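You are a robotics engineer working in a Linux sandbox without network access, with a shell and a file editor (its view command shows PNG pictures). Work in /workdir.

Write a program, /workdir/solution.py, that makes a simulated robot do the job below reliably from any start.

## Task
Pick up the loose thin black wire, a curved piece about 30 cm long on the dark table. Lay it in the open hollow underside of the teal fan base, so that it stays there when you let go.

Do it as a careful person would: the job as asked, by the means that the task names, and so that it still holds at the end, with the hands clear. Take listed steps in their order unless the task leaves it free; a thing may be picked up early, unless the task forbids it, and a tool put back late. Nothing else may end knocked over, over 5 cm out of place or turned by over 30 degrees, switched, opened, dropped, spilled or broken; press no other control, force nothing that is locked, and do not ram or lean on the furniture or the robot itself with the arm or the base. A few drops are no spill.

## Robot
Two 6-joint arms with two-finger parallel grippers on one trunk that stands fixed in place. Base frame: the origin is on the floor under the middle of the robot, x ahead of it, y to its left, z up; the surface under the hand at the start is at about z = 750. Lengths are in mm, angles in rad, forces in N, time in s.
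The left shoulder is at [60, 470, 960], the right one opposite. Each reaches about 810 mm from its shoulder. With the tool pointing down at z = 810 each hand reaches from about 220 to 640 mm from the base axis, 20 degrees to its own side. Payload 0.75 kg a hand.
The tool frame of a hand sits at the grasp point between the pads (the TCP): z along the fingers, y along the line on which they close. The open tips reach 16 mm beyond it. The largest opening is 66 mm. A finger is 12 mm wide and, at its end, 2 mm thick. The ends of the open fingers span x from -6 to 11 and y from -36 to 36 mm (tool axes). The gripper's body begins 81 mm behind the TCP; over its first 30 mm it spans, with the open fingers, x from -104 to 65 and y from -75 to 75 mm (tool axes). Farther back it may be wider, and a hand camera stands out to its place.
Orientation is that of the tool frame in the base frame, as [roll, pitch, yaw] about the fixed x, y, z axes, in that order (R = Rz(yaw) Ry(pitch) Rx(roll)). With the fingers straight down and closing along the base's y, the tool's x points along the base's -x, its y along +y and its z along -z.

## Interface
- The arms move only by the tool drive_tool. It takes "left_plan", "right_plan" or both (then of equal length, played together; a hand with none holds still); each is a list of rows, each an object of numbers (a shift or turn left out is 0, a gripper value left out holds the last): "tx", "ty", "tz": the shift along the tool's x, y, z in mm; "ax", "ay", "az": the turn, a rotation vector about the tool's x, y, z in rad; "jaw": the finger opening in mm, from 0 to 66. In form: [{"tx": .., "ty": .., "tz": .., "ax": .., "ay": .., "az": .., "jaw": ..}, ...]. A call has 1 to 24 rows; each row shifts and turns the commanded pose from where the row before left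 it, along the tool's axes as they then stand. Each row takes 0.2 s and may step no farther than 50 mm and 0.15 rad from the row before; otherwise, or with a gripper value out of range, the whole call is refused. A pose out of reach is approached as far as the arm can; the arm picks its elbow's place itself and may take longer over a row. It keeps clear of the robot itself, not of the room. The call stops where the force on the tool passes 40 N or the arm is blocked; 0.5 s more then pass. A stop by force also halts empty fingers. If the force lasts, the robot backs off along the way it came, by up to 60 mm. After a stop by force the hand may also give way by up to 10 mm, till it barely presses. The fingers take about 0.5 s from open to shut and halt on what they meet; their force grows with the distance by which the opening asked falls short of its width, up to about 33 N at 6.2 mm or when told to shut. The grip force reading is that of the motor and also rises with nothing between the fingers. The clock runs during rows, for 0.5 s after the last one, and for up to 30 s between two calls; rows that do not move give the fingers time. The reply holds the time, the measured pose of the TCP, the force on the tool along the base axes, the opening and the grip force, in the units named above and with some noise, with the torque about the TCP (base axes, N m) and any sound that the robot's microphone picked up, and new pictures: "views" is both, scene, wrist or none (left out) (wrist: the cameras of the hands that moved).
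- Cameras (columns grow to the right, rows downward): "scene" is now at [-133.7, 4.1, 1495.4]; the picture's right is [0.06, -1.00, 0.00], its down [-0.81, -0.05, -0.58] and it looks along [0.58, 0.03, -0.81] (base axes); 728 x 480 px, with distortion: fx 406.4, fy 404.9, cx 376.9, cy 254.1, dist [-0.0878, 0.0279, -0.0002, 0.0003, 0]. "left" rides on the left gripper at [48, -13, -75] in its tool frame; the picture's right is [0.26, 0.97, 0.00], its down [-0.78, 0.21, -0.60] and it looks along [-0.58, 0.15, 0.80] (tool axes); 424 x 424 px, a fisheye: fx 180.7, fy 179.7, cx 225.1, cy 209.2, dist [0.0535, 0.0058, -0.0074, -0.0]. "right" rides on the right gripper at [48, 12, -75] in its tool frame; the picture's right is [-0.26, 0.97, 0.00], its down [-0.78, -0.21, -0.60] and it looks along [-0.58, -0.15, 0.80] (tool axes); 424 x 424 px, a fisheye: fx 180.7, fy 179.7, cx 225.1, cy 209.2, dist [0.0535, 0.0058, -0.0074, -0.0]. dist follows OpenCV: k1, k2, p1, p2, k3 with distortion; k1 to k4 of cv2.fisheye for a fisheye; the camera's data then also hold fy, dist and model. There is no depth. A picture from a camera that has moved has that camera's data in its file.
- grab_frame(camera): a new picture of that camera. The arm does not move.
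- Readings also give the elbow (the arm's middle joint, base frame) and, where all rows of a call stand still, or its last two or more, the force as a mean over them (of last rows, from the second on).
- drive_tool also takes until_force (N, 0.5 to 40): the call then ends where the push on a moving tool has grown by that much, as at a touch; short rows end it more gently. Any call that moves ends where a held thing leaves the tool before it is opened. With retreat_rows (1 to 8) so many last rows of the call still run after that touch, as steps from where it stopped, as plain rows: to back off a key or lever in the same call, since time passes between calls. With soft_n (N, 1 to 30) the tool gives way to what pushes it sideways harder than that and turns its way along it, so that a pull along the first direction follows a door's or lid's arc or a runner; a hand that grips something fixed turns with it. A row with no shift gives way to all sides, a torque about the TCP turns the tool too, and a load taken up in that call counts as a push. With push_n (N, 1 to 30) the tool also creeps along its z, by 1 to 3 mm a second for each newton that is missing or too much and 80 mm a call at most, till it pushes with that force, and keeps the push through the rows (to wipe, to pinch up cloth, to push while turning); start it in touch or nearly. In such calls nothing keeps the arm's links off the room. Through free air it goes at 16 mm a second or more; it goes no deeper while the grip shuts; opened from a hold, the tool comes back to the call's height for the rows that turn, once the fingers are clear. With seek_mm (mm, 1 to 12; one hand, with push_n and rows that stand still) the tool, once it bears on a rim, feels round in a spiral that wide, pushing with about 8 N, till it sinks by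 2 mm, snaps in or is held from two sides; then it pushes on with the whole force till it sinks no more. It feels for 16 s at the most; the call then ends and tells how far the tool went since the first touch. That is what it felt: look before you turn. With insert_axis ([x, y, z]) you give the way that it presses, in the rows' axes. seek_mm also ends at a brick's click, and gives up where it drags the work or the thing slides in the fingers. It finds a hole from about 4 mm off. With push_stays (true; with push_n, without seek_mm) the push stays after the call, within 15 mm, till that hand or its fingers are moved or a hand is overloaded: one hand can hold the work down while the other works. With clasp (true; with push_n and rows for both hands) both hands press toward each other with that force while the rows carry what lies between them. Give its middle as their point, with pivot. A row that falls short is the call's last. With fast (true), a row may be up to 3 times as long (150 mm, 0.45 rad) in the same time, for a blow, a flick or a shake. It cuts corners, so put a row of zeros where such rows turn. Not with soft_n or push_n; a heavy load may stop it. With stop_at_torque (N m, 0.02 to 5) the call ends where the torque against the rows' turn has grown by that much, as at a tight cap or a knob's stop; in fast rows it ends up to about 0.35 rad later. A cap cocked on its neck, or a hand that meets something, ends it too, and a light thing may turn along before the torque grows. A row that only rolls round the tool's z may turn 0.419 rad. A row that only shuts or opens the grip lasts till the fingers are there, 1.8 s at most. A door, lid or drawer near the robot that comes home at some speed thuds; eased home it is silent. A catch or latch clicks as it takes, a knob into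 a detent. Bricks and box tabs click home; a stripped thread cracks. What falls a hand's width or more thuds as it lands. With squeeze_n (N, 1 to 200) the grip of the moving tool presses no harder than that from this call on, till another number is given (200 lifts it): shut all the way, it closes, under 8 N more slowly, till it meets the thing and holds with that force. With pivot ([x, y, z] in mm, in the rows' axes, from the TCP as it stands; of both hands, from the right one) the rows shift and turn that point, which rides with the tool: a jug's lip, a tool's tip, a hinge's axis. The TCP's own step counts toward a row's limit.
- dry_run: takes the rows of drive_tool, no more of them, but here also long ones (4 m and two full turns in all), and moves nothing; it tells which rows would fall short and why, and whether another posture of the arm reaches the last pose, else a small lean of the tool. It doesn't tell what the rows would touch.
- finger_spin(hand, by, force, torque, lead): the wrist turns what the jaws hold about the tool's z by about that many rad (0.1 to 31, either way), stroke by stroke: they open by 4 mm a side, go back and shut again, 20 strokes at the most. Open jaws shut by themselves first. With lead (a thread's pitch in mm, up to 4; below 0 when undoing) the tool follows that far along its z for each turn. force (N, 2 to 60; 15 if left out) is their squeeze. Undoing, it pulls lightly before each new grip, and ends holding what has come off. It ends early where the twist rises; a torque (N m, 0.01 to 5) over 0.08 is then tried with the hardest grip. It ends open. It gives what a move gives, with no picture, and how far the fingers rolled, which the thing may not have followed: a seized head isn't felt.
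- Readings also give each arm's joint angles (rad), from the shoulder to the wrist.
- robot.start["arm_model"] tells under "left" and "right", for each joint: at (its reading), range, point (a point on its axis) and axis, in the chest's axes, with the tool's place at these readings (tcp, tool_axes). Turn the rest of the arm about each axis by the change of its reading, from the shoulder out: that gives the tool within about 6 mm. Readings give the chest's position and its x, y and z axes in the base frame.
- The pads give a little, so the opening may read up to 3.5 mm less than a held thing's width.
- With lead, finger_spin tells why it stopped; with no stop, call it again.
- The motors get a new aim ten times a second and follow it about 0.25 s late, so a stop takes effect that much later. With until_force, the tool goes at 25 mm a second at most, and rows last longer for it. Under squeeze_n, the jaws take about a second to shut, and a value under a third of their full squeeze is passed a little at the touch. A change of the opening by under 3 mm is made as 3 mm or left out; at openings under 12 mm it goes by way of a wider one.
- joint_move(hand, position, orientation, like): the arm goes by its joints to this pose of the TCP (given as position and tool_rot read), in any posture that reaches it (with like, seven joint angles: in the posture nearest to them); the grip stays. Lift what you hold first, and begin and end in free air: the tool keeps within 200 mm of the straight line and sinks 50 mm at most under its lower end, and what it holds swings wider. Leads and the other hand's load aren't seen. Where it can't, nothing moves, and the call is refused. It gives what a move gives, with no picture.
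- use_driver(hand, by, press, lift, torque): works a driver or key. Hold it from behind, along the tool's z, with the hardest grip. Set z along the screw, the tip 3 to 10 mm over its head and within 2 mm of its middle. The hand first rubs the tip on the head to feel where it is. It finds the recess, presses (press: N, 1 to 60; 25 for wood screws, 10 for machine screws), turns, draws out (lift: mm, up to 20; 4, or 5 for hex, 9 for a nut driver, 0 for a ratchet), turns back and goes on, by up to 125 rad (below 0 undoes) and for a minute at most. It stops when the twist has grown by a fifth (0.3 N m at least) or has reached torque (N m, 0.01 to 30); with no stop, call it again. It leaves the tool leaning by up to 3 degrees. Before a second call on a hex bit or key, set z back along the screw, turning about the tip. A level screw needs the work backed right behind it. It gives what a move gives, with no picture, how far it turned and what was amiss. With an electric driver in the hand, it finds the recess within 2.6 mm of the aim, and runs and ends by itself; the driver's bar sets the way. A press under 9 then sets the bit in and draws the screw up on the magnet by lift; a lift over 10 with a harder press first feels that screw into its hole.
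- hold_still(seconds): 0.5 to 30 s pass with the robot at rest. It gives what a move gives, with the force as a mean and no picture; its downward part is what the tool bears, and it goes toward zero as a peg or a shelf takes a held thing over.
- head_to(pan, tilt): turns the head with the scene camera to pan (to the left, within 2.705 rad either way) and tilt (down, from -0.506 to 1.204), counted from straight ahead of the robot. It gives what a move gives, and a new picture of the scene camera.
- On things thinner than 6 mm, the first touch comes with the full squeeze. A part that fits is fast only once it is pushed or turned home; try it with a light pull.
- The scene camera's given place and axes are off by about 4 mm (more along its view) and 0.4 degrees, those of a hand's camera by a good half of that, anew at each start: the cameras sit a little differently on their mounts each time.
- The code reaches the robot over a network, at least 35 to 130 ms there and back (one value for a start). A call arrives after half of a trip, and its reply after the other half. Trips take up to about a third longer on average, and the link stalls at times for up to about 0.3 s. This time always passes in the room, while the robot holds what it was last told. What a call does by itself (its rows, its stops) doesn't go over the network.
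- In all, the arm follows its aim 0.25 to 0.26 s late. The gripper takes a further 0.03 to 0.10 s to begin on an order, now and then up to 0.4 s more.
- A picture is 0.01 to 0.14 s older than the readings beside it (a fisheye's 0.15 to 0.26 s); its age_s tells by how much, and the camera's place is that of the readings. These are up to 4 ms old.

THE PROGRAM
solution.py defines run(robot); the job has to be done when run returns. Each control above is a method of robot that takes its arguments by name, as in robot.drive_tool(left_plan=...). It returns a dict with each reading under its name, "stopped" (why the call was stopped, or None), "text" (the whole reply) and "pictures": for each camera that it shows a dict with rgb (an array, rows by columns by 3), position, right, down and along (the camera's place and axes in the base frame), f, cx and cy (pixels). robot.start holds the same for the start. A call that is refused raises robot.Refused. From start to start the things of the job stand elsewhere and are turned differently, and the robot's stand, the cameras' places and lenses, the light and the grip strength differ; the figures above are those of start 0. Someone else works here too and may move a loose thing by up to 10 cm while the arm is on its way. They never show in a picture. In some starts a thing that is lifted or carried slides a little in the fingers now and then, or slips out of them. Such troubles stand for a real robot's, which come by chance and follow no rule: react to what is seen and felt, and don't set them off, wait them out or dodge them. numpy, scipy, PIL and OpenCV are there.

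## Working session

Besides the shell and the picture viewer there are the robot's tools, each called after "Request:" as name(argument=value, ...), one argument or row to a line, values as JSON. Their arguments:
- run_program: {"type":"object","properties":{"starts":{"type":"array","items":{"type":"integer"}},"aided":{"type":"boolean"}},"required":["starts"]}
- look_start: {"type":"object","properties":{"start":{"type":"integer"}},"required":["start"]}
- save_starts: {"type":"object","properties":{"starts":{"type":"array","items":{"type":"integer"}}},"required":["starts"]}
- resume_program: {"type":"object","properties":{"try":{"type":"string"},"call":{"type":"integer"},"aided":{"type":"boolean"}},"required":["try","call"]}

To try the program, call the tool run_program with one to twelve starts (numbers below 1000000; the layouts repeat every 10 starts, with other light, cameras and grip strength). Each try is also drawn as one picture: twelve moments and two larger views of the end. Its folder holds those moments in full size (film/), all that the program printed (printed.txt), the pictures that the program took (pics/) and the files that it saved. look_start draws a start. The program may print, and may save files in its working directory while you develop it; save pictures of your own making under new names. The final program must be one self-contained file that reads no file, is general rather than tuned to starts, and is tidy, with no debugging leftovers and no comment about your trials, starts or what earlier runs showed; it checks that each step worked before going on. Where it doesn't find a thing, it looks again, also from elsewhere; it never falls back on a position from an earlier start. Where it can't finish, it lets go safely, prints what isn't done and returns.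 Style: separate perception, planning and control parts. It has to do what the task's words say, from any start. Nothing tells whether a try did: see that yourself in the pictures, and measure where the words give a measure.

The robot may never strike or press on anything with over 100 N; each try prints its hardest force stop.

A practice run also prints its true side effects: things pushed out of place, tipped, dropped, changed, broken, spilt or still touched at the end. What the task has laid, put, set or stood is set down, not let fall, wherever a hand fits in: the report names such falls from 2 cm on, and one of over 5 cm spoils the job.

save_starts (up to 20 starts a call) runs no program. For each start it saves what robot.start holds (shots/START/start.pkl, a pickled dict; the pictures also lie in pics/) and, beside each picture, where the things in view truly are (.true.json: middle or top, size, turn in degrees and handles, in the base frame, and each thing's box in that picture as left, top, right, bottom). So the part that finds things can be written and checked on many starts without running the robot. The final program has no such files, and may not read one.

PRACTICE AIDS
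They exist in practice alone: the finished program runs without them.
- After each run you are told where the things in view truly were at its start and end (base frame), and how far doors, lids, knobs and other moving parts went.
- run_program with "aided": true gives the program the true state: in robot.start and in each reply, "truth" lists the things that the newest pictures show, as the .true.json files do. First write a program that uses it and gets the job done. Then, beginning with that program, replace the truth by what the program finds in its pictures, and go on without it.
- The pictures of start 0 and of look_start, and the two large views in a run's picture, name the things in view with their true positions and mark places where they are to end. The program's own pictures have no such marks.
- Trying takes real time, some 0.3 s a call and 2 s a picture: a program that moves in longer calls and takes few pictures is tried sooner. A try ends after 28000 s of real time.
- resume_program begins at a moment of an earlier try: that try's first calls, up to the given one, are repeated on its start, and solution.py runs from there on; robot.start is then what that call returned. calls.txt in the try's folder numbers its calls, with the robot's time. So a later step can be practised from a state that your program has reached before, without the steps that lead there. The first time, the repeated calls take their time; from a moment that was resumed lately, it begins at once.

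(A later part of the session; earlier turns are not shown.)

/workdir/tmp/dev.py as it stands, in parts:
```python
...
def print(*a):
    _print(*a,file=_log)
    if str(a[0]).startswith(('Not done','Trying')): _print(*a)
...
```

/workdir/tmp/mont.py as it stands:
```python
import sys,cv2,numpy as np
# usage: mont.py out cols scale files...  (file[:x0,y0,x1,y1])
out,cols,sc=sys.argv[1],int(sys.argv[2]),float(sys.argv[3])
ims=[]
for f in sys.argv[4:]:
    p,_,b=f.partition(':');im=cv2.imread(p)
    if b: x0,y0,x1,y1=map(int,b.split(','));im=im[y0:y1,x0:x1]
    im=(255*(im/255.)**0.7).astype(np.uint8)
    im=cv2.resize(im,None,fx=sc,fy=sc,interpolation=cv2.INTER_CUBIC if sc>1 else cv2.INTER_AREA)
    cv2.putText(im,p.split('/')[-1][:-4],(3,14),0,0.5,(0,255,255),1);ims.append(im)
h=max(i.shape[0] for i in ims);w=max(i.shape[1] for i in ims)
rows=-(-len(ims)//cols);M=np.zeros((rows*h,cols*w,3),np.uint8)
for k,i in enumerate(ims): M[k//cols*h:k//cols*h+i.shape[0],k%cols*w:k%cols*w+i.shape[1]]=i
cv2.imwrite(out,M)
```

Request:
run_program(
  starts=[110,111,112,113,114,115,116,117,118,119],
  aided=false,
)

```text
start 110: the program ran to its end; ended at 100 s after 71 calls; force stops 0; side effects: none; picture: runs/029_start110/film.png
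truly, at the start (base frame, mm): black wire middle [250.0, 233.0, 751.0]; fan base middle [562.0, 151.0, 785.0], turned -7.0 degrees; yellow screwdriver middle [574.0, -418.0, 758.0], turned -51.0 degrees; capacitor middle [619.0, -442.0, 761.0], turned -14.0 degrees; pliers middle [321.0, 642.0, 758.0], turned 0.0 degrees; capacitor lead middle [679.0, -454.0, 755.0]; capacitor lead middle [678.0, -436.0, 755.0]; insulating tape middle [490.0, 610.0, 759.0], turned -90.0 degrees; guard nut middle [703.0, -525.0, 757.0], turned -90.0 degrees; white motor lead middle [700.0, -334.0, 762.0]; yellow motor lead middle [698.0, -333.0, 758.0]; bottom plate middle [721.0, -642.0, 798.0], turned -83.0 degrees; red motor lead middle [708.0, -336.0, 758.0]; rear guard middle [704.0, -687.0, 815.0], turned -90.0 degrees
truly, at the end (base frame, mm): black wire middle [648.0, 118.0, 781.0]; fan base middle [562.0, 151.0, 785.0], turned -7.0 degrees; yellow screwdriver middle [574.0, -418.0, 758.0], turned -51.0 degrees; pliers middle [321.0, 642.0, 758.0], turned 0.0 degrees; capacitor middle [619.0, -442.0, 761.0], turned -14.0 degrees; insulating tape middle [490.0, 610.0, 759.0], turned -90.0 degrees; switch screw middle [656.0, -374.0, 752.0], turned -91.0 degrees; capacitor lead middle [679.0, -454.0, 755.0]; capacitor lead middle [678.0, -436.0, 755.0]; guard nut middle [703.0, -525.0, 757.0], turned -90.0 degrees; white motor lead middle [700.0, -334.0, 762.0]; yellow motor lead middle [698.0, -333.0, 758.0]; blue motor lead middle [700.0, -339.0, 754.0]; bottom plate middle [721.0, -642.0, 798.0], turned -83.0 degrees; paint brush middle [560.0, 705.0, 757.0], turned 7.0 degrees; rear guard middle [704.0, -687.0, 815.0], turned -90.0 degrees
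truly, parts that move: high key slides from 0 (shut) to 6 (open) mm: -0 at the start, -0 to -0 on the way, -0 at the end; low key slides from 0 (shut) to 6 (open) mm: -0 at the start, -0 to -0 on the way, -0 at the end; medium key slides from 0 (shut) to 6 (open) mm: -0 at the start, -0 to -0 on the way, -0 at the end; off key slides from 0 (shut) to 6 (open) mm: -0 at the start, -0 to -0 on the way, -0 at the end

start 111: the program ran to its end; ended at 117 s after 71 calls; force stops 0; side effects: none; picture: runs/029_start111/film.png
truly, at the start (base frame, mm): black wire middle [300.0, 183.0, 751.0]; fan base middle [535.0, 103.0, 785.0], turned 172.0 degrees; speed switch middle [449.0, 119.0, 789.0], turned 172.0 degrees; pliers middle [371.0, 592.0, 758.0], turned 0.0 degrees; insulating tape middle [540.0, 560.0, 759.0], turned -90.0 degrees
truly, at the end (base frame, mm): black wire middle [453.0, 102.0, 778.0]; fan base middle [535.0, 103.0, 785.0], turned 172.0 degrees; pliers middle [371.0, 592.0, 758.0], turned 0.0 degrees; insulating tape middle [540.0, 560.0, 759.0], turned -90.0 degrees; yellow screwdriver middle [624.0, -468.0, 758.0], turned -51.0 degrees; paint brush middle [610.0, 655.0, 757.0], turned 7.0 degrees; capacitor middle [669.0, -492.0, 761.0], turned -14.0 degrees
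truly, parts that move: low key slides from 0 (shut) to 6 (open) mm: -0 at the start, -0 to -0 on the way, -0 at the end; medium key slides from 0 (shut) to 6 (open) mm: -0 at the start, -0 to -0 on the way, -0 at the end; off key slides from 0 (shut) to 6 (open) mm: -0 at the start, -0 to -0 on the way, -0 at the end; high key slides from 0 (shut) to 6 (open) mm: -0 at the start, -0 to -0 on the way, -0 at the end

start 112: the program ran to its end; ended at 98 s after 65 calls; force stops 0; side effects: none; picture: runs/029_start112/film.png
truly, at the start (base frame, mm): black wire middle [300.0, 233.0, 751.0]; fan base middle [474.0, 188.0, 785.0], turned -176.0 degrees; speed switch middle [387.0, 186.0, 789.0], turned -176.0 degrees; pliers middle [371.0, 642.0, 758.0], turned 0.0 degrees; insulating tape middle [540.0, 610.0, 759.0], turned -90.0 degrees
truly, at the end (base frame, mm): black wire middle [369.0, 151.0, 783.0]; fan base middle [474.0, 188.0, 785.0], turned -176.0 degrees; pliers middle [371.0, 642.0, 758.0], turned 0.0 degrees; insulating tape middle [540.0, 610.0, 759.0], turned -90.0 degrees; yellow screwdriver middle [624.0, -418.0, 758.0], turned -51.0 degrees; speed switch middle [387.0, 186.0, 789.0], turned -176.0 degrees; capacitor middle [669.0, -442.0, 761.0], turned -14.0 degrees

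start 113: the program ran to its end; ended at 93 s after 64 calls; force stops 0; side effects: none; picture: runs/029_start113/film.png
truly, at the start (base frame, mm): black wire middle [300.0, 183.0, 751.0]; fan base middle [547.0, 141.0, 785.0], turned -176.0 degrees; speed switch middle [460.0, 138.0, 789.0], turned -176.0 degrees
truly, at the end (base frame, mm): black wire middle [474.0, 152.0, 798.0]; fan base middle [547.0, 141.0, 785.0], turned -176.0 degrees; pliers middle [371.0, 592.0, 758.0], turned 0.0 degrees; insulating tape middle [540.0, 560.0, 759.0], turned -90.0 degrees; yellow screwdriver middle [624.0, -468.0, 758.0], turned -51.0 degrees; paint brush middle [610.0, 655.0, 757.0], turned 7.0 degrees; capacitor middle [669.0, -492.0, 761.0], turned -14.0 degrees
truly, parts that move: low key slides from 0 (shut) to 6 (open) mm: -0 at the start, -0 to -0 on the way, -0 at the end; medium key slides from 0 (shut) to 6 (open) mm: -0 at the start, -0 to -0 on the way, -0 at the end; off key slides from 0 (shut) to 6 (open) mm: -0 at the start, -0 to -0 on the way, -0 at the end; high key slides from 0 (shut) to 6 (open) mm: -0 at the start, -0 to -0 on the way, -0 at the end

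start 114: the program ran to its end; ended at 213 s after 143 calls; force stops 0; side effects: none; picture: runs/029_start114/film.png
truly, at the start (base frame, mm): black wire middle [250.0, 233.0, 751.0]; fan base middle [544.0, 145.0, 785.0], turned -11.0 degrees; pliers middle [321.0, 642.0, 758.0], turned 0.0 degrees; front cover middle [628.0, -94.0, 765.0], turned -74.0 degrees
truly, at the end (base frame, mm): black wire middle [629.0, 104.0, 782.0]; fan base middle [544.0, 145.0, 785.0], turned -11.0 degrees; insulating tape middle [490.0, 610.0, 759.0], turned -90.0 degrees; yellow screwdriver middle [574.0, -418.0, 758.0], turned -51.0 degrees; capacitor middle [619.0, -442.0, 761.0], turned -14.0 degrees
truly, parts that move: low key slides from 0 (shut) to 6 (open) mm: -0 at the start, -0 to -0 on the way, -0 at the end; off key slides from 0 (shut) to 6 (open) mm: -0 at the start, -0 to -0 on the way, -0 at the end; medium key slides from 0 (shut) to 6 (open) mm: -0 at the start, -0 to -0 on the way, -0 at the end; high key slides from 0 (shut) to 6 (open) mm: -0 at the start, -0 to -0 on the way, -0 at the end
Trying again: the fingers get no hold of the wire.

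start 115: the program ran to its end; ended at 92 s after 66 calls; force stops 0; side effects: none; picture: runs/029_start115/film.png
truly, at the start (base frame, mm): black wire middle [250.0, 233.0, 751.0]; fan base middle [481.0, 188.0, 785.0], turned 166.0 degrees; yellow screwdriver middle [574.0, -418.0, 758.0], turned -51.0 degrees; speed switch middle [397.0, 212.0, 789.0], turned 166.0 degrees; capacitor middle [619.0, -442.0, 761.0], turned -14.0 degrees; capacitor lead middle [678.0, -436.0, 755.0]; pliers middle [321.0, 642.0, 758.0], turned 0.0 degrees; guard nut middle [703.0, -525.0, 757.0], turned -90.0 degrees; white motor lead middle [700.0, -334.0, 762.0]; yellow motor lead middle [698.0, -333.0, 758.0]; insulating tape middle [490.0, 610.0, 759.0], turned -90.0 degrees; bottom plate middle [721.0, -642.0, 798.0], turned -83.0 degrees; rear guard middle [704.0, -687.0, 815.0], turned -90.0 degrees
truly, at the end (base frame, mm): black wire middle [408.0, 225.0, 785.0]; fan base middle [481.0, 188.0, 785.0], turned 166.0 degrees; yellow screwdriver middle [574.0, -418.0, 758.0], turned -51.0 degrees; pliers middle [321.0, 642.0, 758.0], turned 0.0 degrees; capacitor middle [619.0, -442.0, 761.0], turned -14.0 degrees; insulating tape middle [490.0, 610.0, 759.0], turned -90.0 degrees; speed switch middle [397.0, 212.0, 789.0], turned 166.0 degrees; guard nut middle [703.0, -525.0, 757.0], turned -90.0 degrees; low key middle [408.0, 200.0, 770.0], slid to -0.0 (shut 0.0, open 6.0); white motor lead middle [700.0, -334.0, 762.0]; yellow motor lead middle [698.0, -333.0, 758.0]; paint brush middle [560.0, 705.0, 757.0], turned 7.0 degrees; off key middle [404.0, 182.0, 770.0], slid to -0.0 (shut 0.0, open 6.0); bottom plate middle [721.0, -642.0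, 798.0], turned -83.0 degrees; rear guard middle [704.0, -687.0, 815.0], turned -90.0 degrees; swing knob middle [616.0, -185.0, 758.0], turned -95.0 degrees
truly, parts that move: low key slides from 0 (shut) to 6 (open) mm: -0 at the start, -0 to -0 on the way, -0 at the end; off key slides from 0 (shut) to 6 (open) mm: -0 at the start, -0 to -0 on the way, -0 at the end

start 116: the program ran to its end; ended at 212 s after 152 calls; force stops 0; side effects: none; picture: runs/029_start116/film.png
truly, at the start (base frame, mm): black wire middle [250.0, 183.0, 751.0]; fan base middle [476.0, 138.0, 785.0], turned -7.0 degrees
truly, at the end (base frame, mm): black wire middle [567.0, 110.0, 775.0]; fan base middle [476.0, 138.0, 785.0], turned -7.0 degrees; pliers middle [321.0, 592.0, 758.0], turned 0.0 degrees; insulating tape middle [490.0, 560.0, 759.0], turned -90.0 degrees; yellow screwdriver middle [574.0, -468.0, 758.0], turned -51.0 degrees; capacitor middle [619.0, -492.0, 761.0], turned -14.0 degrees; paint brush middle [560.0, 655.0, 757.0], turned 7.0 degrees
truly, parts that move: high key slides from 0 (shut) to 6 (open) mm: -0 at the start, -0 to -0 on the way, -0 at the end; medium key slides from 0 (shut) to 6 (open) mm: -0 at the start, -0 to -0 on the way, -0 at the end; off key slides from 0 (shut) to 6 (open) mm: -0 at the start, -0 to -0 on the way, -0 at the end; low key slides from 0 (shut) to 6 (open) mm: -0 at the start, -0 to -0 on the way, -0 at the end
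Trying again: the fingertips do not get down to the table.

start 117: the program ran to its end; ended at 101 s after 73 calls; force stops 0; side effects: none; picture: runs/029_start117/film.png
truly, at the start (base frame, mm): black wire middle [250.0, 183.0, 751.0]; fan base middle [428.0, 46.0, 785.0], turned 83.0 degrees; speed switch middle [442.0, 132.0, 789.0], turned 83.0 degrees; insulating tape middle [490.0, 560.0, 759.0], turned -90.0 degrees; pliers middle [321.0, 592.0, 758.0], turned 0.0 degrees
truly, at the end (base frame, mm): black wire middle [456.0, 124.0, 781.0]; fan base middle [428.0, 46.0, 785.0], turned 83.0 degrees; pliers middle [321.0, 592.0, 758.0], turned 0.0 degrees; insulating tape middle [490.0, 560.0, 759.0], turned -90.0 degrees; yellow screwdriver middle [574.0, -468.0, 758.0], turned -51.0 degrees; capacitor middle [619.0, -492.0, 761.0], turned -14.0 degrees; paint brush middle [560.0, 655.0, 757.0], turned 7.0 degrees
truly, parts that move: off key slides from 0 (shut) to 6 (open) mm: -0 at the start, -0 to -0 on the way, -0 at the end

start 118: the program ran to its end; ended at 95 s after 67 calls; force stops 0; side effects: none; picture: runs/029_start118/film.png
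truly, at the start (base frame, mm): black wire middle [250.0, 283.0, 751.0]; fan base middle [473.0, 180.0, 785.0], turned -89.0 degrees; speed switch middle [471.0, 93.0, 789.0], turned -89.0 degrees; front cover middle [628.0, -44.0, 765.0], turned -74.0 degrees
truly, at the end (base frame, mm): black wire middle [454.0, 102.0, 785.0]; fan base middle [473.0, 180.0, 785.0], turned -89.0 degrees; pliers middle [321.0, 692.0, 758.0], turned 0.0 degrees; insulating tape middle [490.0, 660.0, 759.0], turned -90.0 degrees; yellow screwdriver middle [574.0, -368.0, 758.0], turned -51.0 degrees; capacitor middle [619.0, -392.0, 761.0], turned -14.0 degrees
truly, parts that move: off key slides from 0 (shut) to 6 (open) mm: -0 at the start, -0 to -0 on the way, -0 at the end; medium key slides from 0 (shut) to 6 (open) mm: -0 at the start, -0 to -0 on the way, -0 at the end; low key slides from 0 (shut) to 6 (open) mm: -0 at the start, -0 to -0 on the way, -0 at the end; high key slides from 0 (shut) to 6 (open) mm: -0 at the start, -0 to -0 on the way, -0 at the end; crank wheel turns from 0 (shut) to 360 (open) degrees: 0 at the start, 0 to 0 on the way, 0 at the end

start 119: the program ran to its end; ended at 92 s after 65 calls; force stops 0; side effects: none; picture: runs/029_start119/film.png
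truly, at the start (base frame, mm): black wire middle [250.0, 283.0, 751.0]; fan base middle [516.0, 193.0, 785.0], turned 3.0 degrees; yellow screwdriver middle [574.0, -368.0, 758.0], turned -51.0 degrees; capacitor middle [619.0, -392.0, 761.0], turned -14.0 degrees; capacitor lead middle [678.0, -386.0, 755.0]; guard nut middle [703.0, -475.0, 757.0], turned -90.0 degrees; rear guard middle [704.0, -637.0, 815.0], turned -90.0 degrees; bottom plate middle [721.0, -592.0, 798.0], turned -83.0 degrees; front guard middle [704.0, -637.0, 786.0], turned -90.0 degrees; white motor lead middle [700.0, -284.0, 762.0]
truly, at the end (base frame, mm): black wire middle [600.0, 179.0, 783.0]; fan base middle [516.0, 193.0, 785.0], turned 3.0 degrees; yellow screwdriver middle [574.0, -368.0, 758.0], turned -51.0 degrees; capacitor middle [619.0, -392.0, 761.0], turned -14.0 degrees; pliers middle [321.0, 692.0, 758.0], turned 0.0 degrees; insulating tape middle [490.0, 660.0, 759.0], turned -90.0 degrees; guard nut middle [703.0, -475.0, 757.0], turned -90.0 degrees; rear guard middle [704.0, -637.0, 815.0], turned -90.0 degrees; bottom plate middle [721.0, -592.0, 798.0], turned -83.0 degrees; front guard middle [704.0, -637.0, 786.0], turned -90.0 degrees; white motor lead middle [700.0, -284.0, 762.0]
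truly, parts that move: off key slides from 0 (shut) to 6 (open) mm: -0 at the start, -0 to -0 on the way, -0 at the end; low key slides from 0 (shut) to 6 (open) mm: -0 at the start, -0 to -0 on the way, -0 at the end; medium key slides from 0 (shut) to 6 (open) mm: -0 at the start, -0 to -0 on the way, -0 at the end; high key slides from 0 (shut) to 6 (open) mm: -0 at the start, -0 to -0 on the way, -0 at the end
```

```bash
cd /workdir; export OMP_NUM_THREADS=1 OPENBLAS_NUM_THREADS=1; cp solution.py tmp/final_v2.py; python3 tmp/ends.py 029
```

```text
(no output)
```

View /workdir/tmp/m.png

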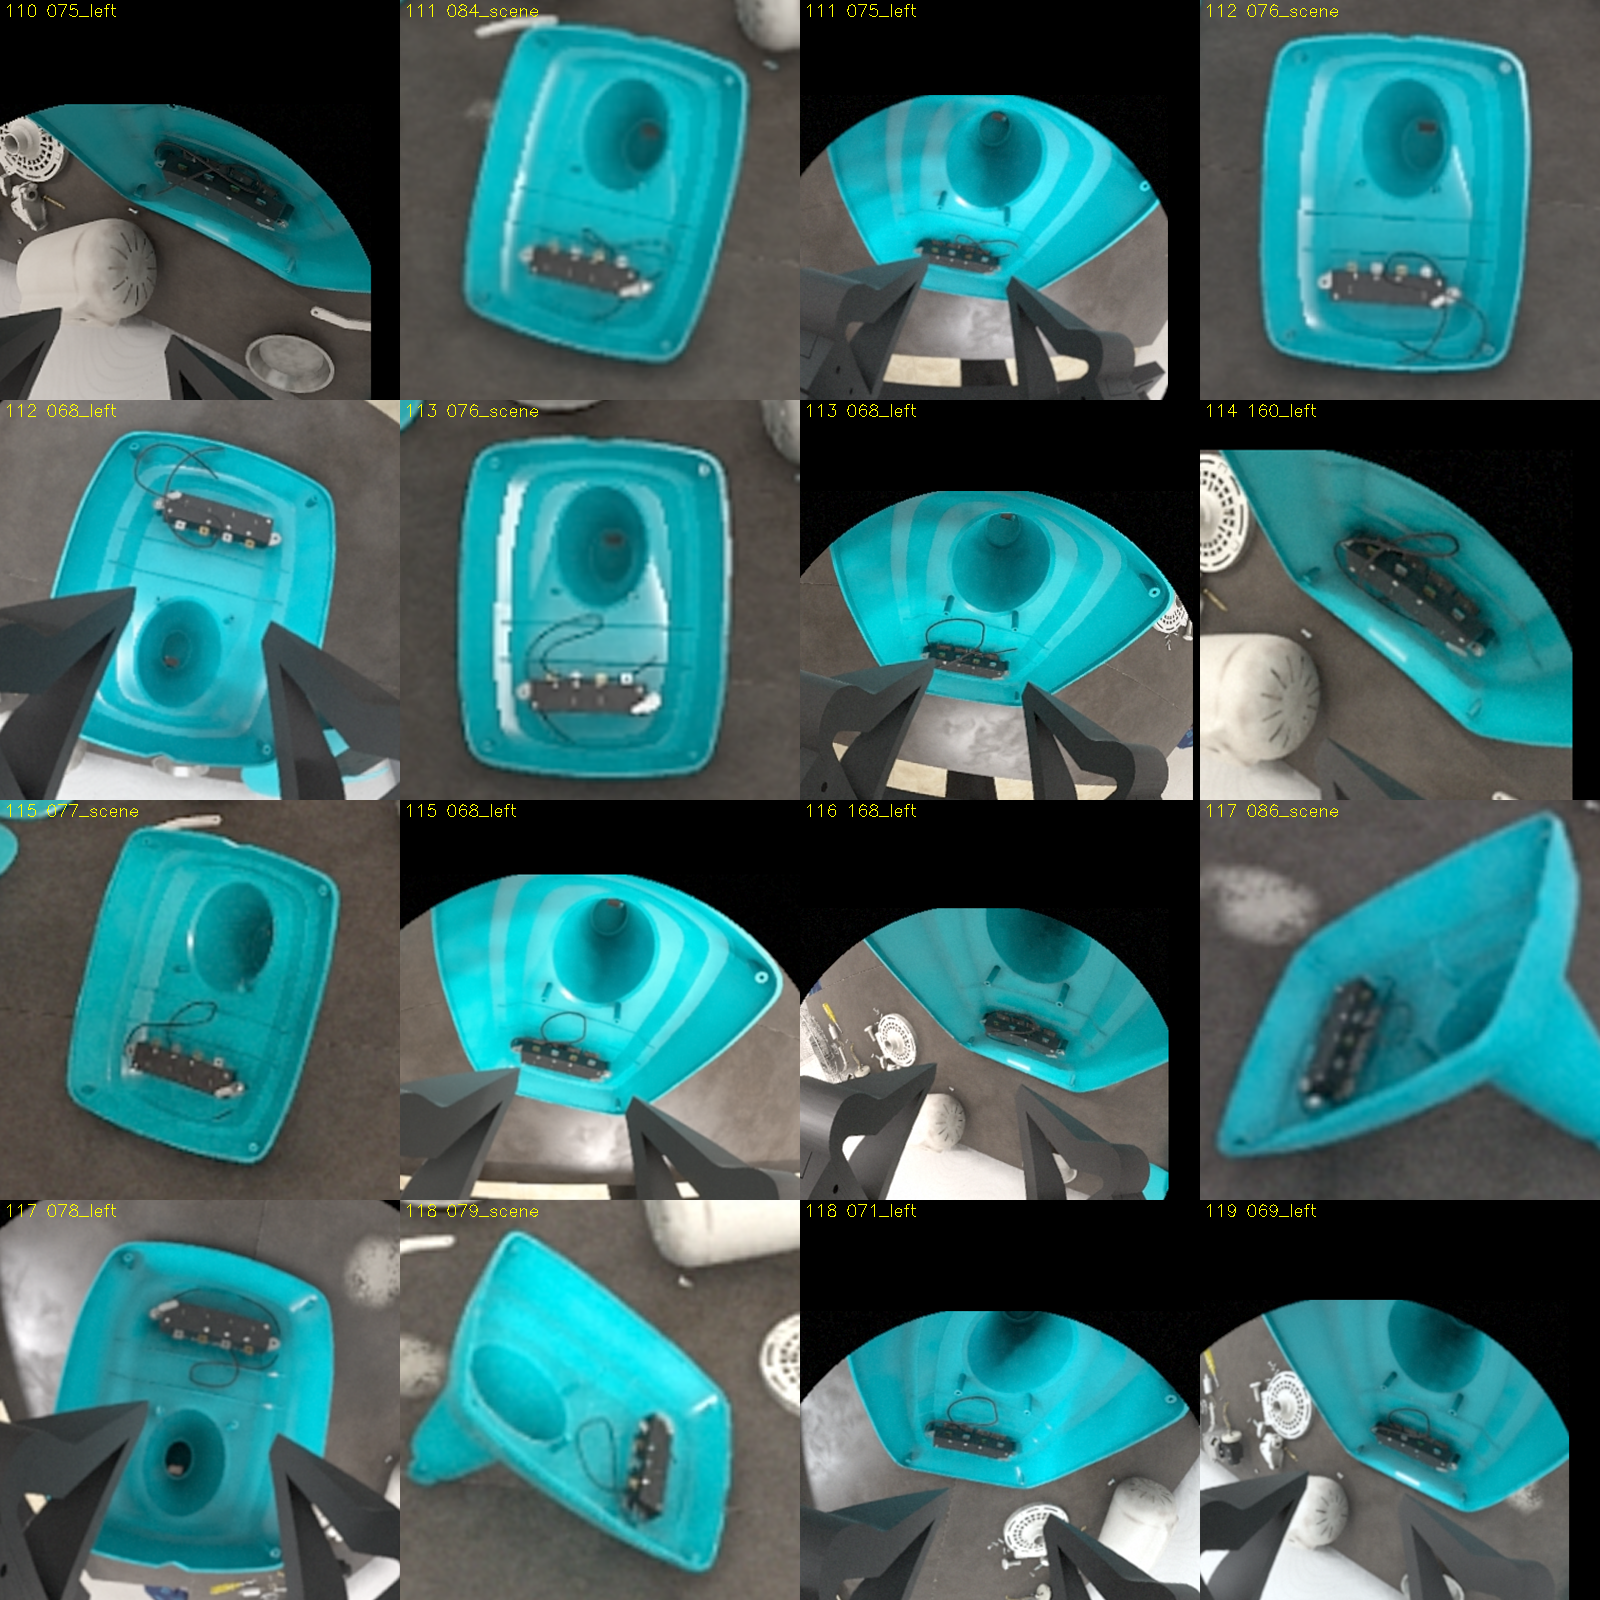

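```bash
cd /workdir; head -c 1500 runs/029_start116/calls.txt; echo; sed -n 18,50p runs/029_start116/calls.txt | cut -c1-220; echo; grep -n -B22 "Trying" runs/028_start94/log.txt | cut -c1-230
```

```text
1 1.7 s drive_tool
2 4.8 s drive_tool
3 6.1 s head_to
4 6.1 s grab_frame
5 15.9 s head_to
6 16.0 s grab_frame
7 18.9 s drive_tool
8 20.0 s drive_tool
9 20.0 s grab_frame
10 20.6 s dry_run
11 20.6 s dry_run
12 20.6 s dry_run
13 21.8 s drive_tool
14 24.9 s drive_tool
15 26.3 s drive_tool
16 26.4 s grab_frame
17 28.4 s drive_tool
18 28.4 s grab_frame
19 29.6 s drive_tool
20 29.7 s grab_frame
21 31.1 s drive_tool
22 33.0 s drive_tool
23 39.1 s drive_tool
24 40.5 s drive_tool
25 42.0 s drive_tool
26 43.4 s drive_tool
27 44.9 s drive_tool
28 46.5 s drive_tool
29 47.2 s drive_tool
30 47.9 s drive_tool
31 48.7 s drive_tool
32 49.6 s drive_tool
33 50.6 s drive_tool
34 52.1 s drive_tool
35 53.0 s drive_tool
36 53.7 s drive_tool
37 54.5 s drive_tool
38 54.5 s grab_frame
39 55.6 s drive_tool
40 56.6 s drive_tool
41 57.5 s drive_tool
42 58.8 s drive_tool
43 60.2 s drive_tool
44 61.7 s drive_tool
45 63.1 s drive_tool
46 64.6 s drive_tool
47 66.2 s drive_tool
48 67.2 s drive_tool
49 68.2 s drive_tool
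50 69.7 s drive_tool
51 70.4 s drive_tool
52 70.5 s grab_frame
53 71.4 s drive_tool
54 72.6 s drive_tool
55 76.7 s drive_tool
56 78.1 s drive_tool
57 82.0 s drive_tool
58 83.1 s head_to
59 83.1 s grab_frame
60 92.5 s head_to
61 92.5 s grab_frame
62 96.3 s drive_tool
63 97.7 s drive_tool
64 97.7 s grab_frame
65 99.5 s drive_tool
66 101.3 s drive_tool
67 102.9 s drive_tool
68 102.9 s grab_frame
69 103.5 s dry_run
70 103.5 s dry_run
71 104.9 s drive_tool
72 108.4 s drive_tool
73 110.0 s drive_tool
18 28.4 s grab_frame
19 29.6 s drive_tool
20 29.7 s grab_frame
21 31.1 s drive_tool
22 33.0 s drive_tool
23 39.1 s drive_tool
24 40.5 s drive_tool
25 42.0 s drive_tool
26 43.4 s drive_tool
27 44.9 s drive_tool
28 46.5 s drive_tool
29 47.2 s drive_tool
30 47.9 s drive_tool
31 48.7 s drive_tool
32 49.6 s drive_tool
33 50.6 s drive_tool
34 52.1 s drive_tool
35 53.0 s drive_tool
36 53.7 s drive_tool
37 54.5 s drive_tool
38 54.5 s grab_frame
39 55.6 s drive_tool
40 56.6 s drive_tool
41 57.5 s drive_tool
42 58.8 s drive_tool
43 60.2 s drive_tool
44 61.7 s drive_tool
45 63.1 s drive_tool
46 64.6 s drive_tool
47 66.2 s drive_tool
48 67.2 s drive_tool
49 68.2 s drive_tool
50 69.7 s drive_tool

28-  t=55.6 l n=4 [255.54, 269.15, 761.4, -0.0, -0.0, -2.0] F=[-3.7, 5.8, 5.5] w=33.8 g=0.0  
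29-  t=56.5 l n=1 [252.16, 270.45, 762.1, 0.02, -0.01, -2.01] F=[2.8, -4.9, -11.1] w=33.8 g=0.1  
30-  t=57.3 l n=1 [253.6, 270.72, 769.3, 0.01, -0.01, -2.0] F=[0.0, -1.4, -10.8] w=33.8 g=0.1  
31-TRUE look 7 left [252.0, 233.0, 751.0] local [-303, 31, 1] [[-267, 178, 1], [-267, 178, 1], [-325, -52, 1], [-245, -54, 1]] 2.0 base [544.0, 145.0, 785.0] -11.0
32-  t=58.5 l n=2 [265.14, 273.04, 769.5, -0.01, 0.01, -2.0] F=[-8.3, 5.6, 6.5] w=17.7 g=0.0  
33-  t=59.5 l n=2 [265.72, 274.49, 763.8, -0.01, 0.01, -2.0] F=[-4.4, 2.9, 5.6] w=17.7 g=0.0  
34-  t=60.3 l n=1 [265.8, 275.78, 762.3, -0.01, 0.01, -2.01] F=[0.0, 2.3, 4.8] w=17.7 g=0.0  
35-  t=61.7 l n=8 [264.06, 277.65, 754.9, 0.0, -0.0, -2.01] F=[1.1, -0.1, -6.1] w=17.7 g=0.0 STOP stopped in row 4 (left hand): the force on the tool changed by as much as was asked; the commanded pose now lies on the row's line, 
36-  t=63.0 l n=8 [265.7, 276.12, 754.6, -0.01, 0.01, -2.01] F=[-0.1, 1.7, -1.7] w=17.7 g=0.1 STOP stopped in row 4 (left hand): the force on the tool changed by as much as was asked; the commanded pose now lies on the row's line,
37-  t=64.7 l n=4 [265.81, 276.25, 754.7, -0.01, 0.0, -2.01] F=[-0.5, 1.5, -1.7] w=1.4 g=0.1  
38-  t=66.0 l n=3 [265.91, 276.45, 754.7, -0.01, 0.0, -2.01] F=[-0.2, 2.4, -1.6] w=11.3 g=0.0  
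39-  t=67.7 l n=4 [265.61, 276.18, 754.7, -0.01, 0.0, -2.01] F=[1.2, 0.5, -1.5] w=0.7 g=0.0  
40-  t=69.0 l n=4 [260.99, 278.66, 772.1, 0.01, -0.0, -2.01] F=[4.8, -5.0, -10.7] w=0.7 g=0.1  
41-  t=70.0 l n=2 [266.6, 274.67, 770.9, -0.01, 0.01, -2.0] F=[-0.8, 2.1, 7.0] w=0.7 g=0.1  
42-  t=71.1 l n=2 [265.57, 275.39, 763.6, -0.01, 0.01, -2.01] F=[3.5, -1.0, 7.7] w=0.7 g=0.0  
43-  t=73.5 l n=4 [265.8, 275.74, 763.6, -0.01, 0.0, -2.01] F=[-1.3, 1.2, -1.0] w=33.6 g=0.1  
44-  t=74.4 l n=1 [260.52, 278.31, 763.7, 0.01, -0.01, -2.0] F=[3.0, -1.9, -3.8] w=33.6 g=0.0  
45-  t=75.2 l n=1 [259.96, 278.65, 765.8, 0.02, -0.01, -2.01] F=[4.4, -5.4, -11.1] w=33.6 g=0.0  
46-TRUE look 8 left [252.0, 233.0, 751.0] local [-303, 31, 1] [[-267, 178, 1], [-267, 178, 1], [-325, -52, 1], [-245, -54, 1]] 2.0 base [544.0, 145.0, 785.0] -11.0
47-  t=76.3 l n=1 [264.6, 277.83, 765.2, -0.01, 0.0, -2.0] F=[8.0, -8.2, -5.8] w=17.7 g=0.0  
48-  t=77.1 l n=1 [266.04, 278.93, 764.4, -0.01, 0.01, -2.01] F=[5.6, -7.3, -0.3] w=17.7 g=0.1  
49-  t=78.3 l n=8 [267.05, 278.26, 763.6, -0.02, 0.02, -2.01] F=[-0.7, -0.7, -3.5] w=17.7 g=0.1 STOP stopped in row 3 (left hand): the force on the tool changed by as much as was asked; the commanded pose now lies on the row's lin
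50:Trying again: the fingertips do not get down to the table.
```

```bash
cd /workdir; sed -n 18,85p runs/029_start114/calls.txt | cut -c1-160; ls runs/029_start114/pics/*.png | xargs -n1 basename | tr '\n' ' '; ls runs/029_start116/pics/*.png | xargs -n1 basename | tr '\n' ' '
```

```text
18 31.2 s drive_tool
19 31.2 s grab_frame
20 32.4 s drive_tool
21 34.2 s drive_tool
22 40.4 s drive_tool
23 41.7 s drive_tool
24 47.9 s drive_tool
25 49.2 s drive_tool
26 50.6 s drive_tool
27 52.0 s drive_tool
28 53.5 s drive_tool
29 55.1 s drive_tool
30 56.7 s drive_tool
31 58.2 s drive_tool
32 59.0 s drive_tool
33 59.7 s drive_tool
34 60.5 s drive_tool
35 61.6 s drive_tool
36 62.5 s drive_tool
37 64.9 s drive_tool
38 65.7 s drive_tool
39 66.6 s drive_tool
40 67.3 s drive_tool
41 67.4 s grab_frame
42 68.5 s drive_tool
43 69.5 s drive_tool
44 70.2 s drive_tool
45 71.3 s drive_tool
46 72.5 s drive_tool
47 74.1 s drive_tool
48 75.5 s drive_tool
49 76.5 s drive_tool
50 77.5 s drive_tool
51 79.0 s drive_tool
52 79.8 s drive_tool
53 80.5 s drive_tool
54 80.6 s grab_frame
55 82.0 s drive_tool
56 83.0 s drive_tool
57 83.8 s drive_tool
58 84.9 s drive_tool
59 86.1 s drive_tool
60 87.7 s drive_tool
61 89.0 s drive_tool
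62 90.0 s drive_tool
63 91.0 s drive_tool
64 92.5 s drive_tool
65 96.7 s drive_tool
66 97.7 s drive_tool
67 99.0 s drive_tool
68 103.0 s drive_tool
69 104.0 s head_to
70 104.1 s grab_frame
71 115.7 s head_to
72 115.8 s grab_frame
73 119.2 s drive_tool
74 120.6 s drive_tool
75 120.7 s grab_frame
76 122.3 s drive_tool
77 125.1 s drive_tool
78 126.5 s head_to
79 126.6 s grab_frame
80 129.3 s drive_tool
81 131.0 s drive_tool
82 131.0 s grab_frame
83 131.5 s dry_run
84 131.6 s dry_run
85 131.6 s dry_run
000_left.png 000_right.png 000_scene.png 003_scene.png 004_scene.png 005_scene.png 006_scene.png 009_left.png 017_scene.png 019_left.png 021_left.png 049_left.png 065_left.png 084_scene.png 085_scene.png 086_scene.png 087_scene.png 090_left.png 094_scene.png 095_scene.png 098_left.png 106_scene.png 108_left.png 110_left.png 124_scene.png 131_left.png 137_left.png 156_left.png 158_left.png 159_left.png 160_left.png 167_scene.png 000_left.png 000_right.png 000_scene.png 003_scene.png 004_scene.png 005_scene.png 006_scene.png 009_left.png 017_scene.png 019_left.png 021_left.png 043_left.png 060_left.png 068_scene.png 069_scene.png 070_scene.png 071_scene.png 075_left.png 080_left.png 087_scene.png 089_left.png 091_left.png 117_left.png 134_scene.png 141_left.png 146_left.png 164_left.png 166_left.png 167_left.png 168_left.png 175_scene.png 
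```

```bash
cd /workdir; cat > tmp/t35.py <<'E'
import glob,re,sys,ast
for f in sorted(sum([glob.glob(f'runs/{r}_*/log.txt') for r in sys.argv[1:]],[])):
    L=[]
    for l in open(f):
        m=re.match(r'  t=([\d.]+) l n=(\d+) (\[.*?\]) F=(\[.*?\]) w=([\d.-]+) g=([\d.-]+) (STOP)?',l)
        if m: L.append((int(m[2]),ast.literal_eval(m[3]),float(m[5]),float(m[6]),'as much as was asked' in l))
    i=0;out=[]
    while i<len(L):
        n,p,w,g,st=L[i]
        if n==8 and 15<w<20 and p[2]<775 and (st or L[i+1][4]):
            hs=[round(L[i-1][1][2]-750,1)]
            while i<len(L) and L[i][0]==8 and L[i][2]>15 and L[i][1][2]<775: hs.append(round(L[i][1][2]-750,1));i+=1
            ps=[]
            while i<len(L) and L[i][0] in(3,4) and abs(L[i][1][2]-750-hs[-1])<2.5:
                if L[i][2]<5: ps.append(f'{L[i][2]}/{L[i][3]}')
                i+=1
            lift=[]
            while i<len(L) and L[i][2]<5 and L[i][1][2]<790: lift.append(L[i][3]);i+=1
            ok=i<len(L) and L[i][2]<5
            out.append(f"   {'OK  ' if ok else 'MISS'} h={hs} {' '.join(ps)} lift g={lift[-1:]}")
        else: i+=1
    print(f[5:-8]);print('\n'.join(out))
E
python3 tmp/t35.py 020 021 023 027 028 | paste -sd'\n' | awk '/^0/{n=$1;next}{print n,$0}'
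```

```text
020_start70    OK   h=[10.9, 2.6] 1.3/3.2 lift g=[3.4]
020_start72    OK   h=[9.8, -0.8] 1.9/0.0 1.7/0.6 1.3/1.2 lift g=[2.1]
020_start74    OK   h=[11.1, 1.0] 1.7/0.7 1.7/0.8 1.7/0.6 2.0/0.1 2.0/0.0 1.3/3.0 lift g=[2.8]
020_start76    OK   h=[11.6, 0.2] 2.2/0.1 1.3/2.9 lift g=[3.1]
020_start77    OK   h=[10.8, 2.4] 2.1/0.0 2.1/0.0 2.1/0.0 2.1/0.0 1.6/1.4 lift g=[0.8]
020_start79    OK   h=[11.5, 0.4] 1.5/1.6 lift g=[1.3]
020_start80    OK   h=[11.8, 0.4] 1.7/1.1 lift g=[1.1]
020_start84    OK   h=[11.6, 1.2] 1.9/0.3 1.5/0.9 1.5/1.3 lift g=[1.7]
020_start90    OK   h=[11.7, 0.5] 1.4/1.8 lift g=[2.2]
020_start94    MISS h=[11.4, 1.2] 1.6/0.1 1.6/1.6 lift g=[0.7]
020_start94    OK   h=[12.0, 1.1] 1.6/0.3 1.6/1.2 lift g=[0.8]
021_start91    OK   h=[11.3, 0.7] 1.9/0.0 2.5/2.5 1.6/2.8 lift g=[2.8]
021_start91    MISS h=[11.5, 0.6] 1.6/1.1 lift g=[0.8]
021_start91    MISS h=[10.5, 5.6, 4.8] 1.2/0.1 2.2/0.0 0.6/0.1 lift g=[0.1]
021_start91    OK   h=[13.6, 0.8] 3.1/4.3 2.8/4.1 2.2/2.6 1.2/2.4 lift g=[2.9]
021_start92    OK   h=[11.6, -0.7] 1.6/0.2 1.6/0.7 1.6/1.2 lift g=[1.1]
021_start92    OK   h=[10.7, -1.1] 1.5/1.4 lift g=[1.4]
021_start93    OK   h=[11.8, 0.4] 1.6/1.4 lift g=[1.1]
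021_start93    MISS h=[17.2, 18.2] 1.2/0.0 2.2/0.1 0.6/0.0 lift g=[0.0]
021_start95    OK   h=[11.1, -1.1] 0.0/25.9 lift g=[1.8]
021_start95    OK   h=[10.5, -1.0] 1.5/1.0 lift g=[0.9]
021_start96    OK   h=[11.5, 0.3] 2.2/0.4 1.5/2.6 lift g=[2.1]
021_start96    OK   h=[11.5, -0.6] 1.5/1.4 lift g=[1.3]
021_start97    OK   h=[11.1, 1.4] 0.0/18.5 lift g=[17.8]
021_start97    MISS h=[12.3, 1.7] 0.8/0.2 lift g=[1.2]
021_start97    OK   h=[11.7, 2.0] 1.9/9.6 lift g=[2.5]
021_start98    OK   h=[11.1, -0.7] 1.7/1.0 lift g=[0.4]
021_start98    OK   h=[11.3, -1.0] 1.7/0.7 1.7/1.1 lift g=[1.1]
021_start99    OK   h=[12.1, 0.3] 1.6/2.9 lift g=[2.7]
021_start99    OK   h=[11.1, 0.5] 0.0/26.3 lift g=[1.6]
023_start31    OK   h=[10.9, 0.7] 1.4/3.1 1.4/3.0 lift g=[3.0]
023_start32    OK   h=[12.3, -0.7] 1.5/2.3 1.5/2.5 lift g=[2.3]
023_start33    OK   h=[11.9, 0.3] 1.5/1.5 1.5/1.5 lift g=[2.0]
023_start35    OK   h=[11.6, -1.2] 1.7/1.0 1.7/0.7 lift g=[1.2]
023_start40    OK   h=[11.5, 2.4] 1.5/1.5 1.5/1.1 lift g=[1.0]
023_start41    OK   h=[10.5, 0.6] 2.2/0.0 1.4/2.7 1.4/2.5 lift g=[2.4]
023_start46    OK   h=[11.3, 0.3] 2.3/0.1 1.2/2.8 1.2/3.2 lift g=[3.0]
023_start49    OK   h=[11.8, 0.3] 1.6/1.1 1.6/1.3 lift g=[1.1]
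027_start10    OK   h=[10.6, 1.2] 1.3/3.1 lift g=[2.8]
027_start100    OK   h=[9.7, 1.9] 1.8/0.6 1.8/0.5 1.5/0.5 1.2/2.5 lift g=[2.4]
027_start104    OK   h=[11.0, -1.5] 1.4/0.9 1.4/0.5 1.4/0.1 1.8/0.1 1.8/0.1 2.2/0.1 1.4/1.1 lift g=[0.8]
027_start14    OK   h=[11.6, -0.2] 1.7/0.9 1.5/0.9 1.5/1.7 lift g=[1.5]
027_start20    OK   h=[11.7, 0.4] 1.4/1.8 lift g=[2.8]
027_start24    MISS h=[11.3, -0.2] 1.8/0.4 1.6/0.9 1.6/1.2 lift g=[1.2]
027_start24    OK   h=[12.7, -0.5] 1.4/1.8 lift g=[2.1]
027_start44    OK   h=[11.7, -0.1] 1.8/0.1 1.8/0.3 1.8/0.4 1.4/2.8 lift g=[2.9]
027_start50    OK   h=[10.0, 1.9] 1.6/0.4 1.6/1.6 lift g=[0.8]
027_start54    MISS h=[12.1, -0.2] 1.8/1.3 lift g=[0.7]
027_start54    OK   h=[12.3, -0.3] 1.5/1.3 lift g=[1.6]
027_start74    OK   h=[11.4, -0.2] 1.7/0.7 1.7/0.5 1.7/1.4 lift g=[1.0]
027_start84    OK   h=[11.8, -0.1] 1.5/0.6 1.5/1.2 lift g=[1.2]
027_start94    MISS h=[11.7, -0.1] 1.6/0.1 1.6/1.4 lift g=[0.5]
027_start94    MISS h=[13.0, 4.7, 4.4] 1.2/0.1 0.5/0.1 lift g=[0.1]
027_start94    OK   h=[11.9, -0.2] 1.4/2.9 lift g=[2.9]
028_start10    OK   h=[11.0, 0.5] 1.3/2.8 lift g=[2.7]
028_start100    OK   h=[10.5, 0.3] 1.2/3.1 lift g=[2.8]
028_start104    MISS h=[11.6, 1.1] 1.4/1.1 lift g=[0.9]
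028_start104    OK   h=[14.1, 1.3] 1.4/1.4 lift g=[1.2]
028_start14    OK   h=[12.1, 1.2] 1.7/0.1 1.7/0.1 1.7/0.7 2.1/0.0 1.5/1.7 lift g=[1.7]
028_start20    OK   h=[10.3, 2.5] 1.8/0.8 1.4/1.8 lift g=[1.3]
028_start24    MISS h=[11.7, 1.0] 1.8/0.6 1.6/1.1 lift g=[1.0]
028_start24    OK   h=[12.8, 1.0] 1.3/2.5 lift g=[2.2]
028_start44    OK   h=[11.2, 1.1] 1.8/0.3 1.8/0.5 1.8/1.6 lift g=[0.8]
028_start50    OK   h=[11.6, 2.3] 1.6/0.1 1.6/1.3 lift g=[0.9]
028_start54    MISS h=[12.6, 1.2] 1.8/0.2 1.8/0.3 1.5/1.3 lift g=[0.6]
028_start54    OK   h=[10.7, 1.1] 1.5/1.9 lift g=[1.6]
028_start74    OK   h=[11.7, 1.2] 1.7/0.2 1.7/0.5 1.7/0.6 2.3/0.0 1.7/1.1 lift g=[1.5]
028_start84    OK   h=[11.2, -0.1] 1.9/0.3 1.9/0.6 1.5/0.8 1.5/2.6 lift g=[3.4]
028_start94    MISS h=[11.3, -0.1] 1.6/0.0 1.6/1.4 lift g=[0.7]
028_start94    MISS h=[12.3, 4.9, 4.6] 1.4/0.1 0.7/0.0 lift g=[0.0]
028_start94    MISS h=[14.4, 13.6]  lift g=[]
028_start94    OK   h=[11.4, 1.2] 1.4/1.8 lift g=[1.9]
```

```bash
cd /workdir; ls runs/028_start94/pics/*_left.png | xargs -n1 basename | tr '\n' ' '; sed -n 12,31p runs/028_start94/log.txt | cut -c1-140; c=":130,30,330,230"; P=$(ls runs/028_start94/pics/*_left.png | sed -n '4,6p' | sed "s/$/$c/"); python3 tmp/mont.py tmp/m.png 3 2.6 $P runs/029_start114/pics/021_left.png$c runs/029_start114/pics/049_left.png$c runs/029_start114/pics/065_left.png$c runs/029_start116/pics/021_left.png$c runs/029_start116/pics/043_left.png$c runs/029_start116/pics/060_left.png$c
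```

```text
000_left.png 008_left.png 020_left.png 022_left.png 041_left.png 060_left.png 075_left.png 087_left.png 089_left.png 108_left.png 115_left.png 126_left.png 134_left.png 136_left.png 137_left.png   t=29.8 l n=7 [258.69, 268.1, 809.7, 0.0, -0.0, -2.01] F=[1.4, -1.6, 7.3] w=34.0 g=0.2  
TRUE look 5 left [250.0, 233.0, 751.0] local [-305, 30, 1] [[-269, 178, 1], [-269, 178, 1], [-325, -53, 1], [-245, -54, 1]] 2.0 base [544.0,
  t=31.1 l n=3 [257.49, 268.3, 770.5, 0.0, -0.0, -2.0] F=[3.6, -2.1, 6.7] w=34.0 g=0.0  
TRUE look 6 left [250.0, 233.0, 751.0] local [-305, 30, 1] [[-269, 178, 1], [-269, 178, 1], [-325, -53, 1], [-245, -54, 1]] 2.0 base [544.0,
  t=32.4 l n=2 [254.69, 268.94, 761.3, 0.0, -0.0, -2.0] F=[3.9, -2.8, 6.6] w=17.9 g=0.1  
  t=34.2 l n=8 [254.49, 269.64, 749.9, 0.0, -0.0, -2.0] F=[-1.9, 2.0, -0.2] w=17.7 g=0.2 STOP stopped in row 6 (left hand): the force on the
  t=40.4 l n=4 [254.91, 269.45, 749.9, -0.0, -0.0, -2.0] F=[-0.8, 1.3, 0.9] w=1.6 g=0.0  
  t=41.8 l n=3 [254.84, 269.37, 749.9, -0.0, -0.0, -2.0] F=[0.5, 0.1, 1.0] w=10.8 g=0.2  
  t=48.0 l n=4 [254.56, 269.38, 749.8, 0.0, 0.0, -2.0] F=[0.7, 0.6, 1.0] w=1.6 g=1.4  
  t=49.6 l n=5 [250.42, 273.55, 770.7, 0.02, -0.02, -2.0] F=[0.3, -1.8, -12.1] w=1.6 g=0.3  
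  t=50.4 l n=1 [250.55, 273.34, 771.0, 0.02, -0.01, -2.0] F=[0.9, -2.1, -11.2] w=1.6 g=0.7  
  t=51.2 l n=1 [250.73, 273.21, 771.1, 0.02, -0.01, -2.0] F=[0.7, -1.6, -11.2] w=1.6 g=0.4  
  t=52.0 l n=1 [250.75, 273.64, 771.4, 0.02, -0.01, -2.0] F=[0.8, -1.4, -11.3] w=1.6 g=0.5  
squeeze 1.6 0.5333333333333333
  t=53.0 l n=2 [258.72, 266.85, 771.31, -0.02, 0.02, -2.0] F=[-3.3, 5.4, 6.6] w=1.6 g=1.1  
  t=54.0 l n=2 [255.0, 269.47, 761.7, -0.0, -0.0, -2.0] F=[-5.7, 6.2, 6.0] w=1.6 g=0.7  
  t=55.6 l n=4 [255.54, 269.15, 761.4, -0.0, -0.0, -2.0] F=[-3.7, 5.8, 5.5] w=33.8 g=0.0  
  t=56.5 l n=1 [252.16, 270.45, 762.1, 0.02, -0.01, -2.01] F=[2.8, -4.9, -11.1] w=33.8 g=0.1  
  t=57.3 l n=1 [253.6, 270.72, 769.3, 0.01, -0.01, -2.0] F=[0.0, -1.4, -10.8] w=33.8 g=0.1  
TRUE look 7 left [252.0, 233.0, 751.0] local [-303, 31, 1] [[-267, 178, 1], [-267, 178, 1], [-325, -52, 1], [-245, -54, 1]] 2.0 base [544.0,
```

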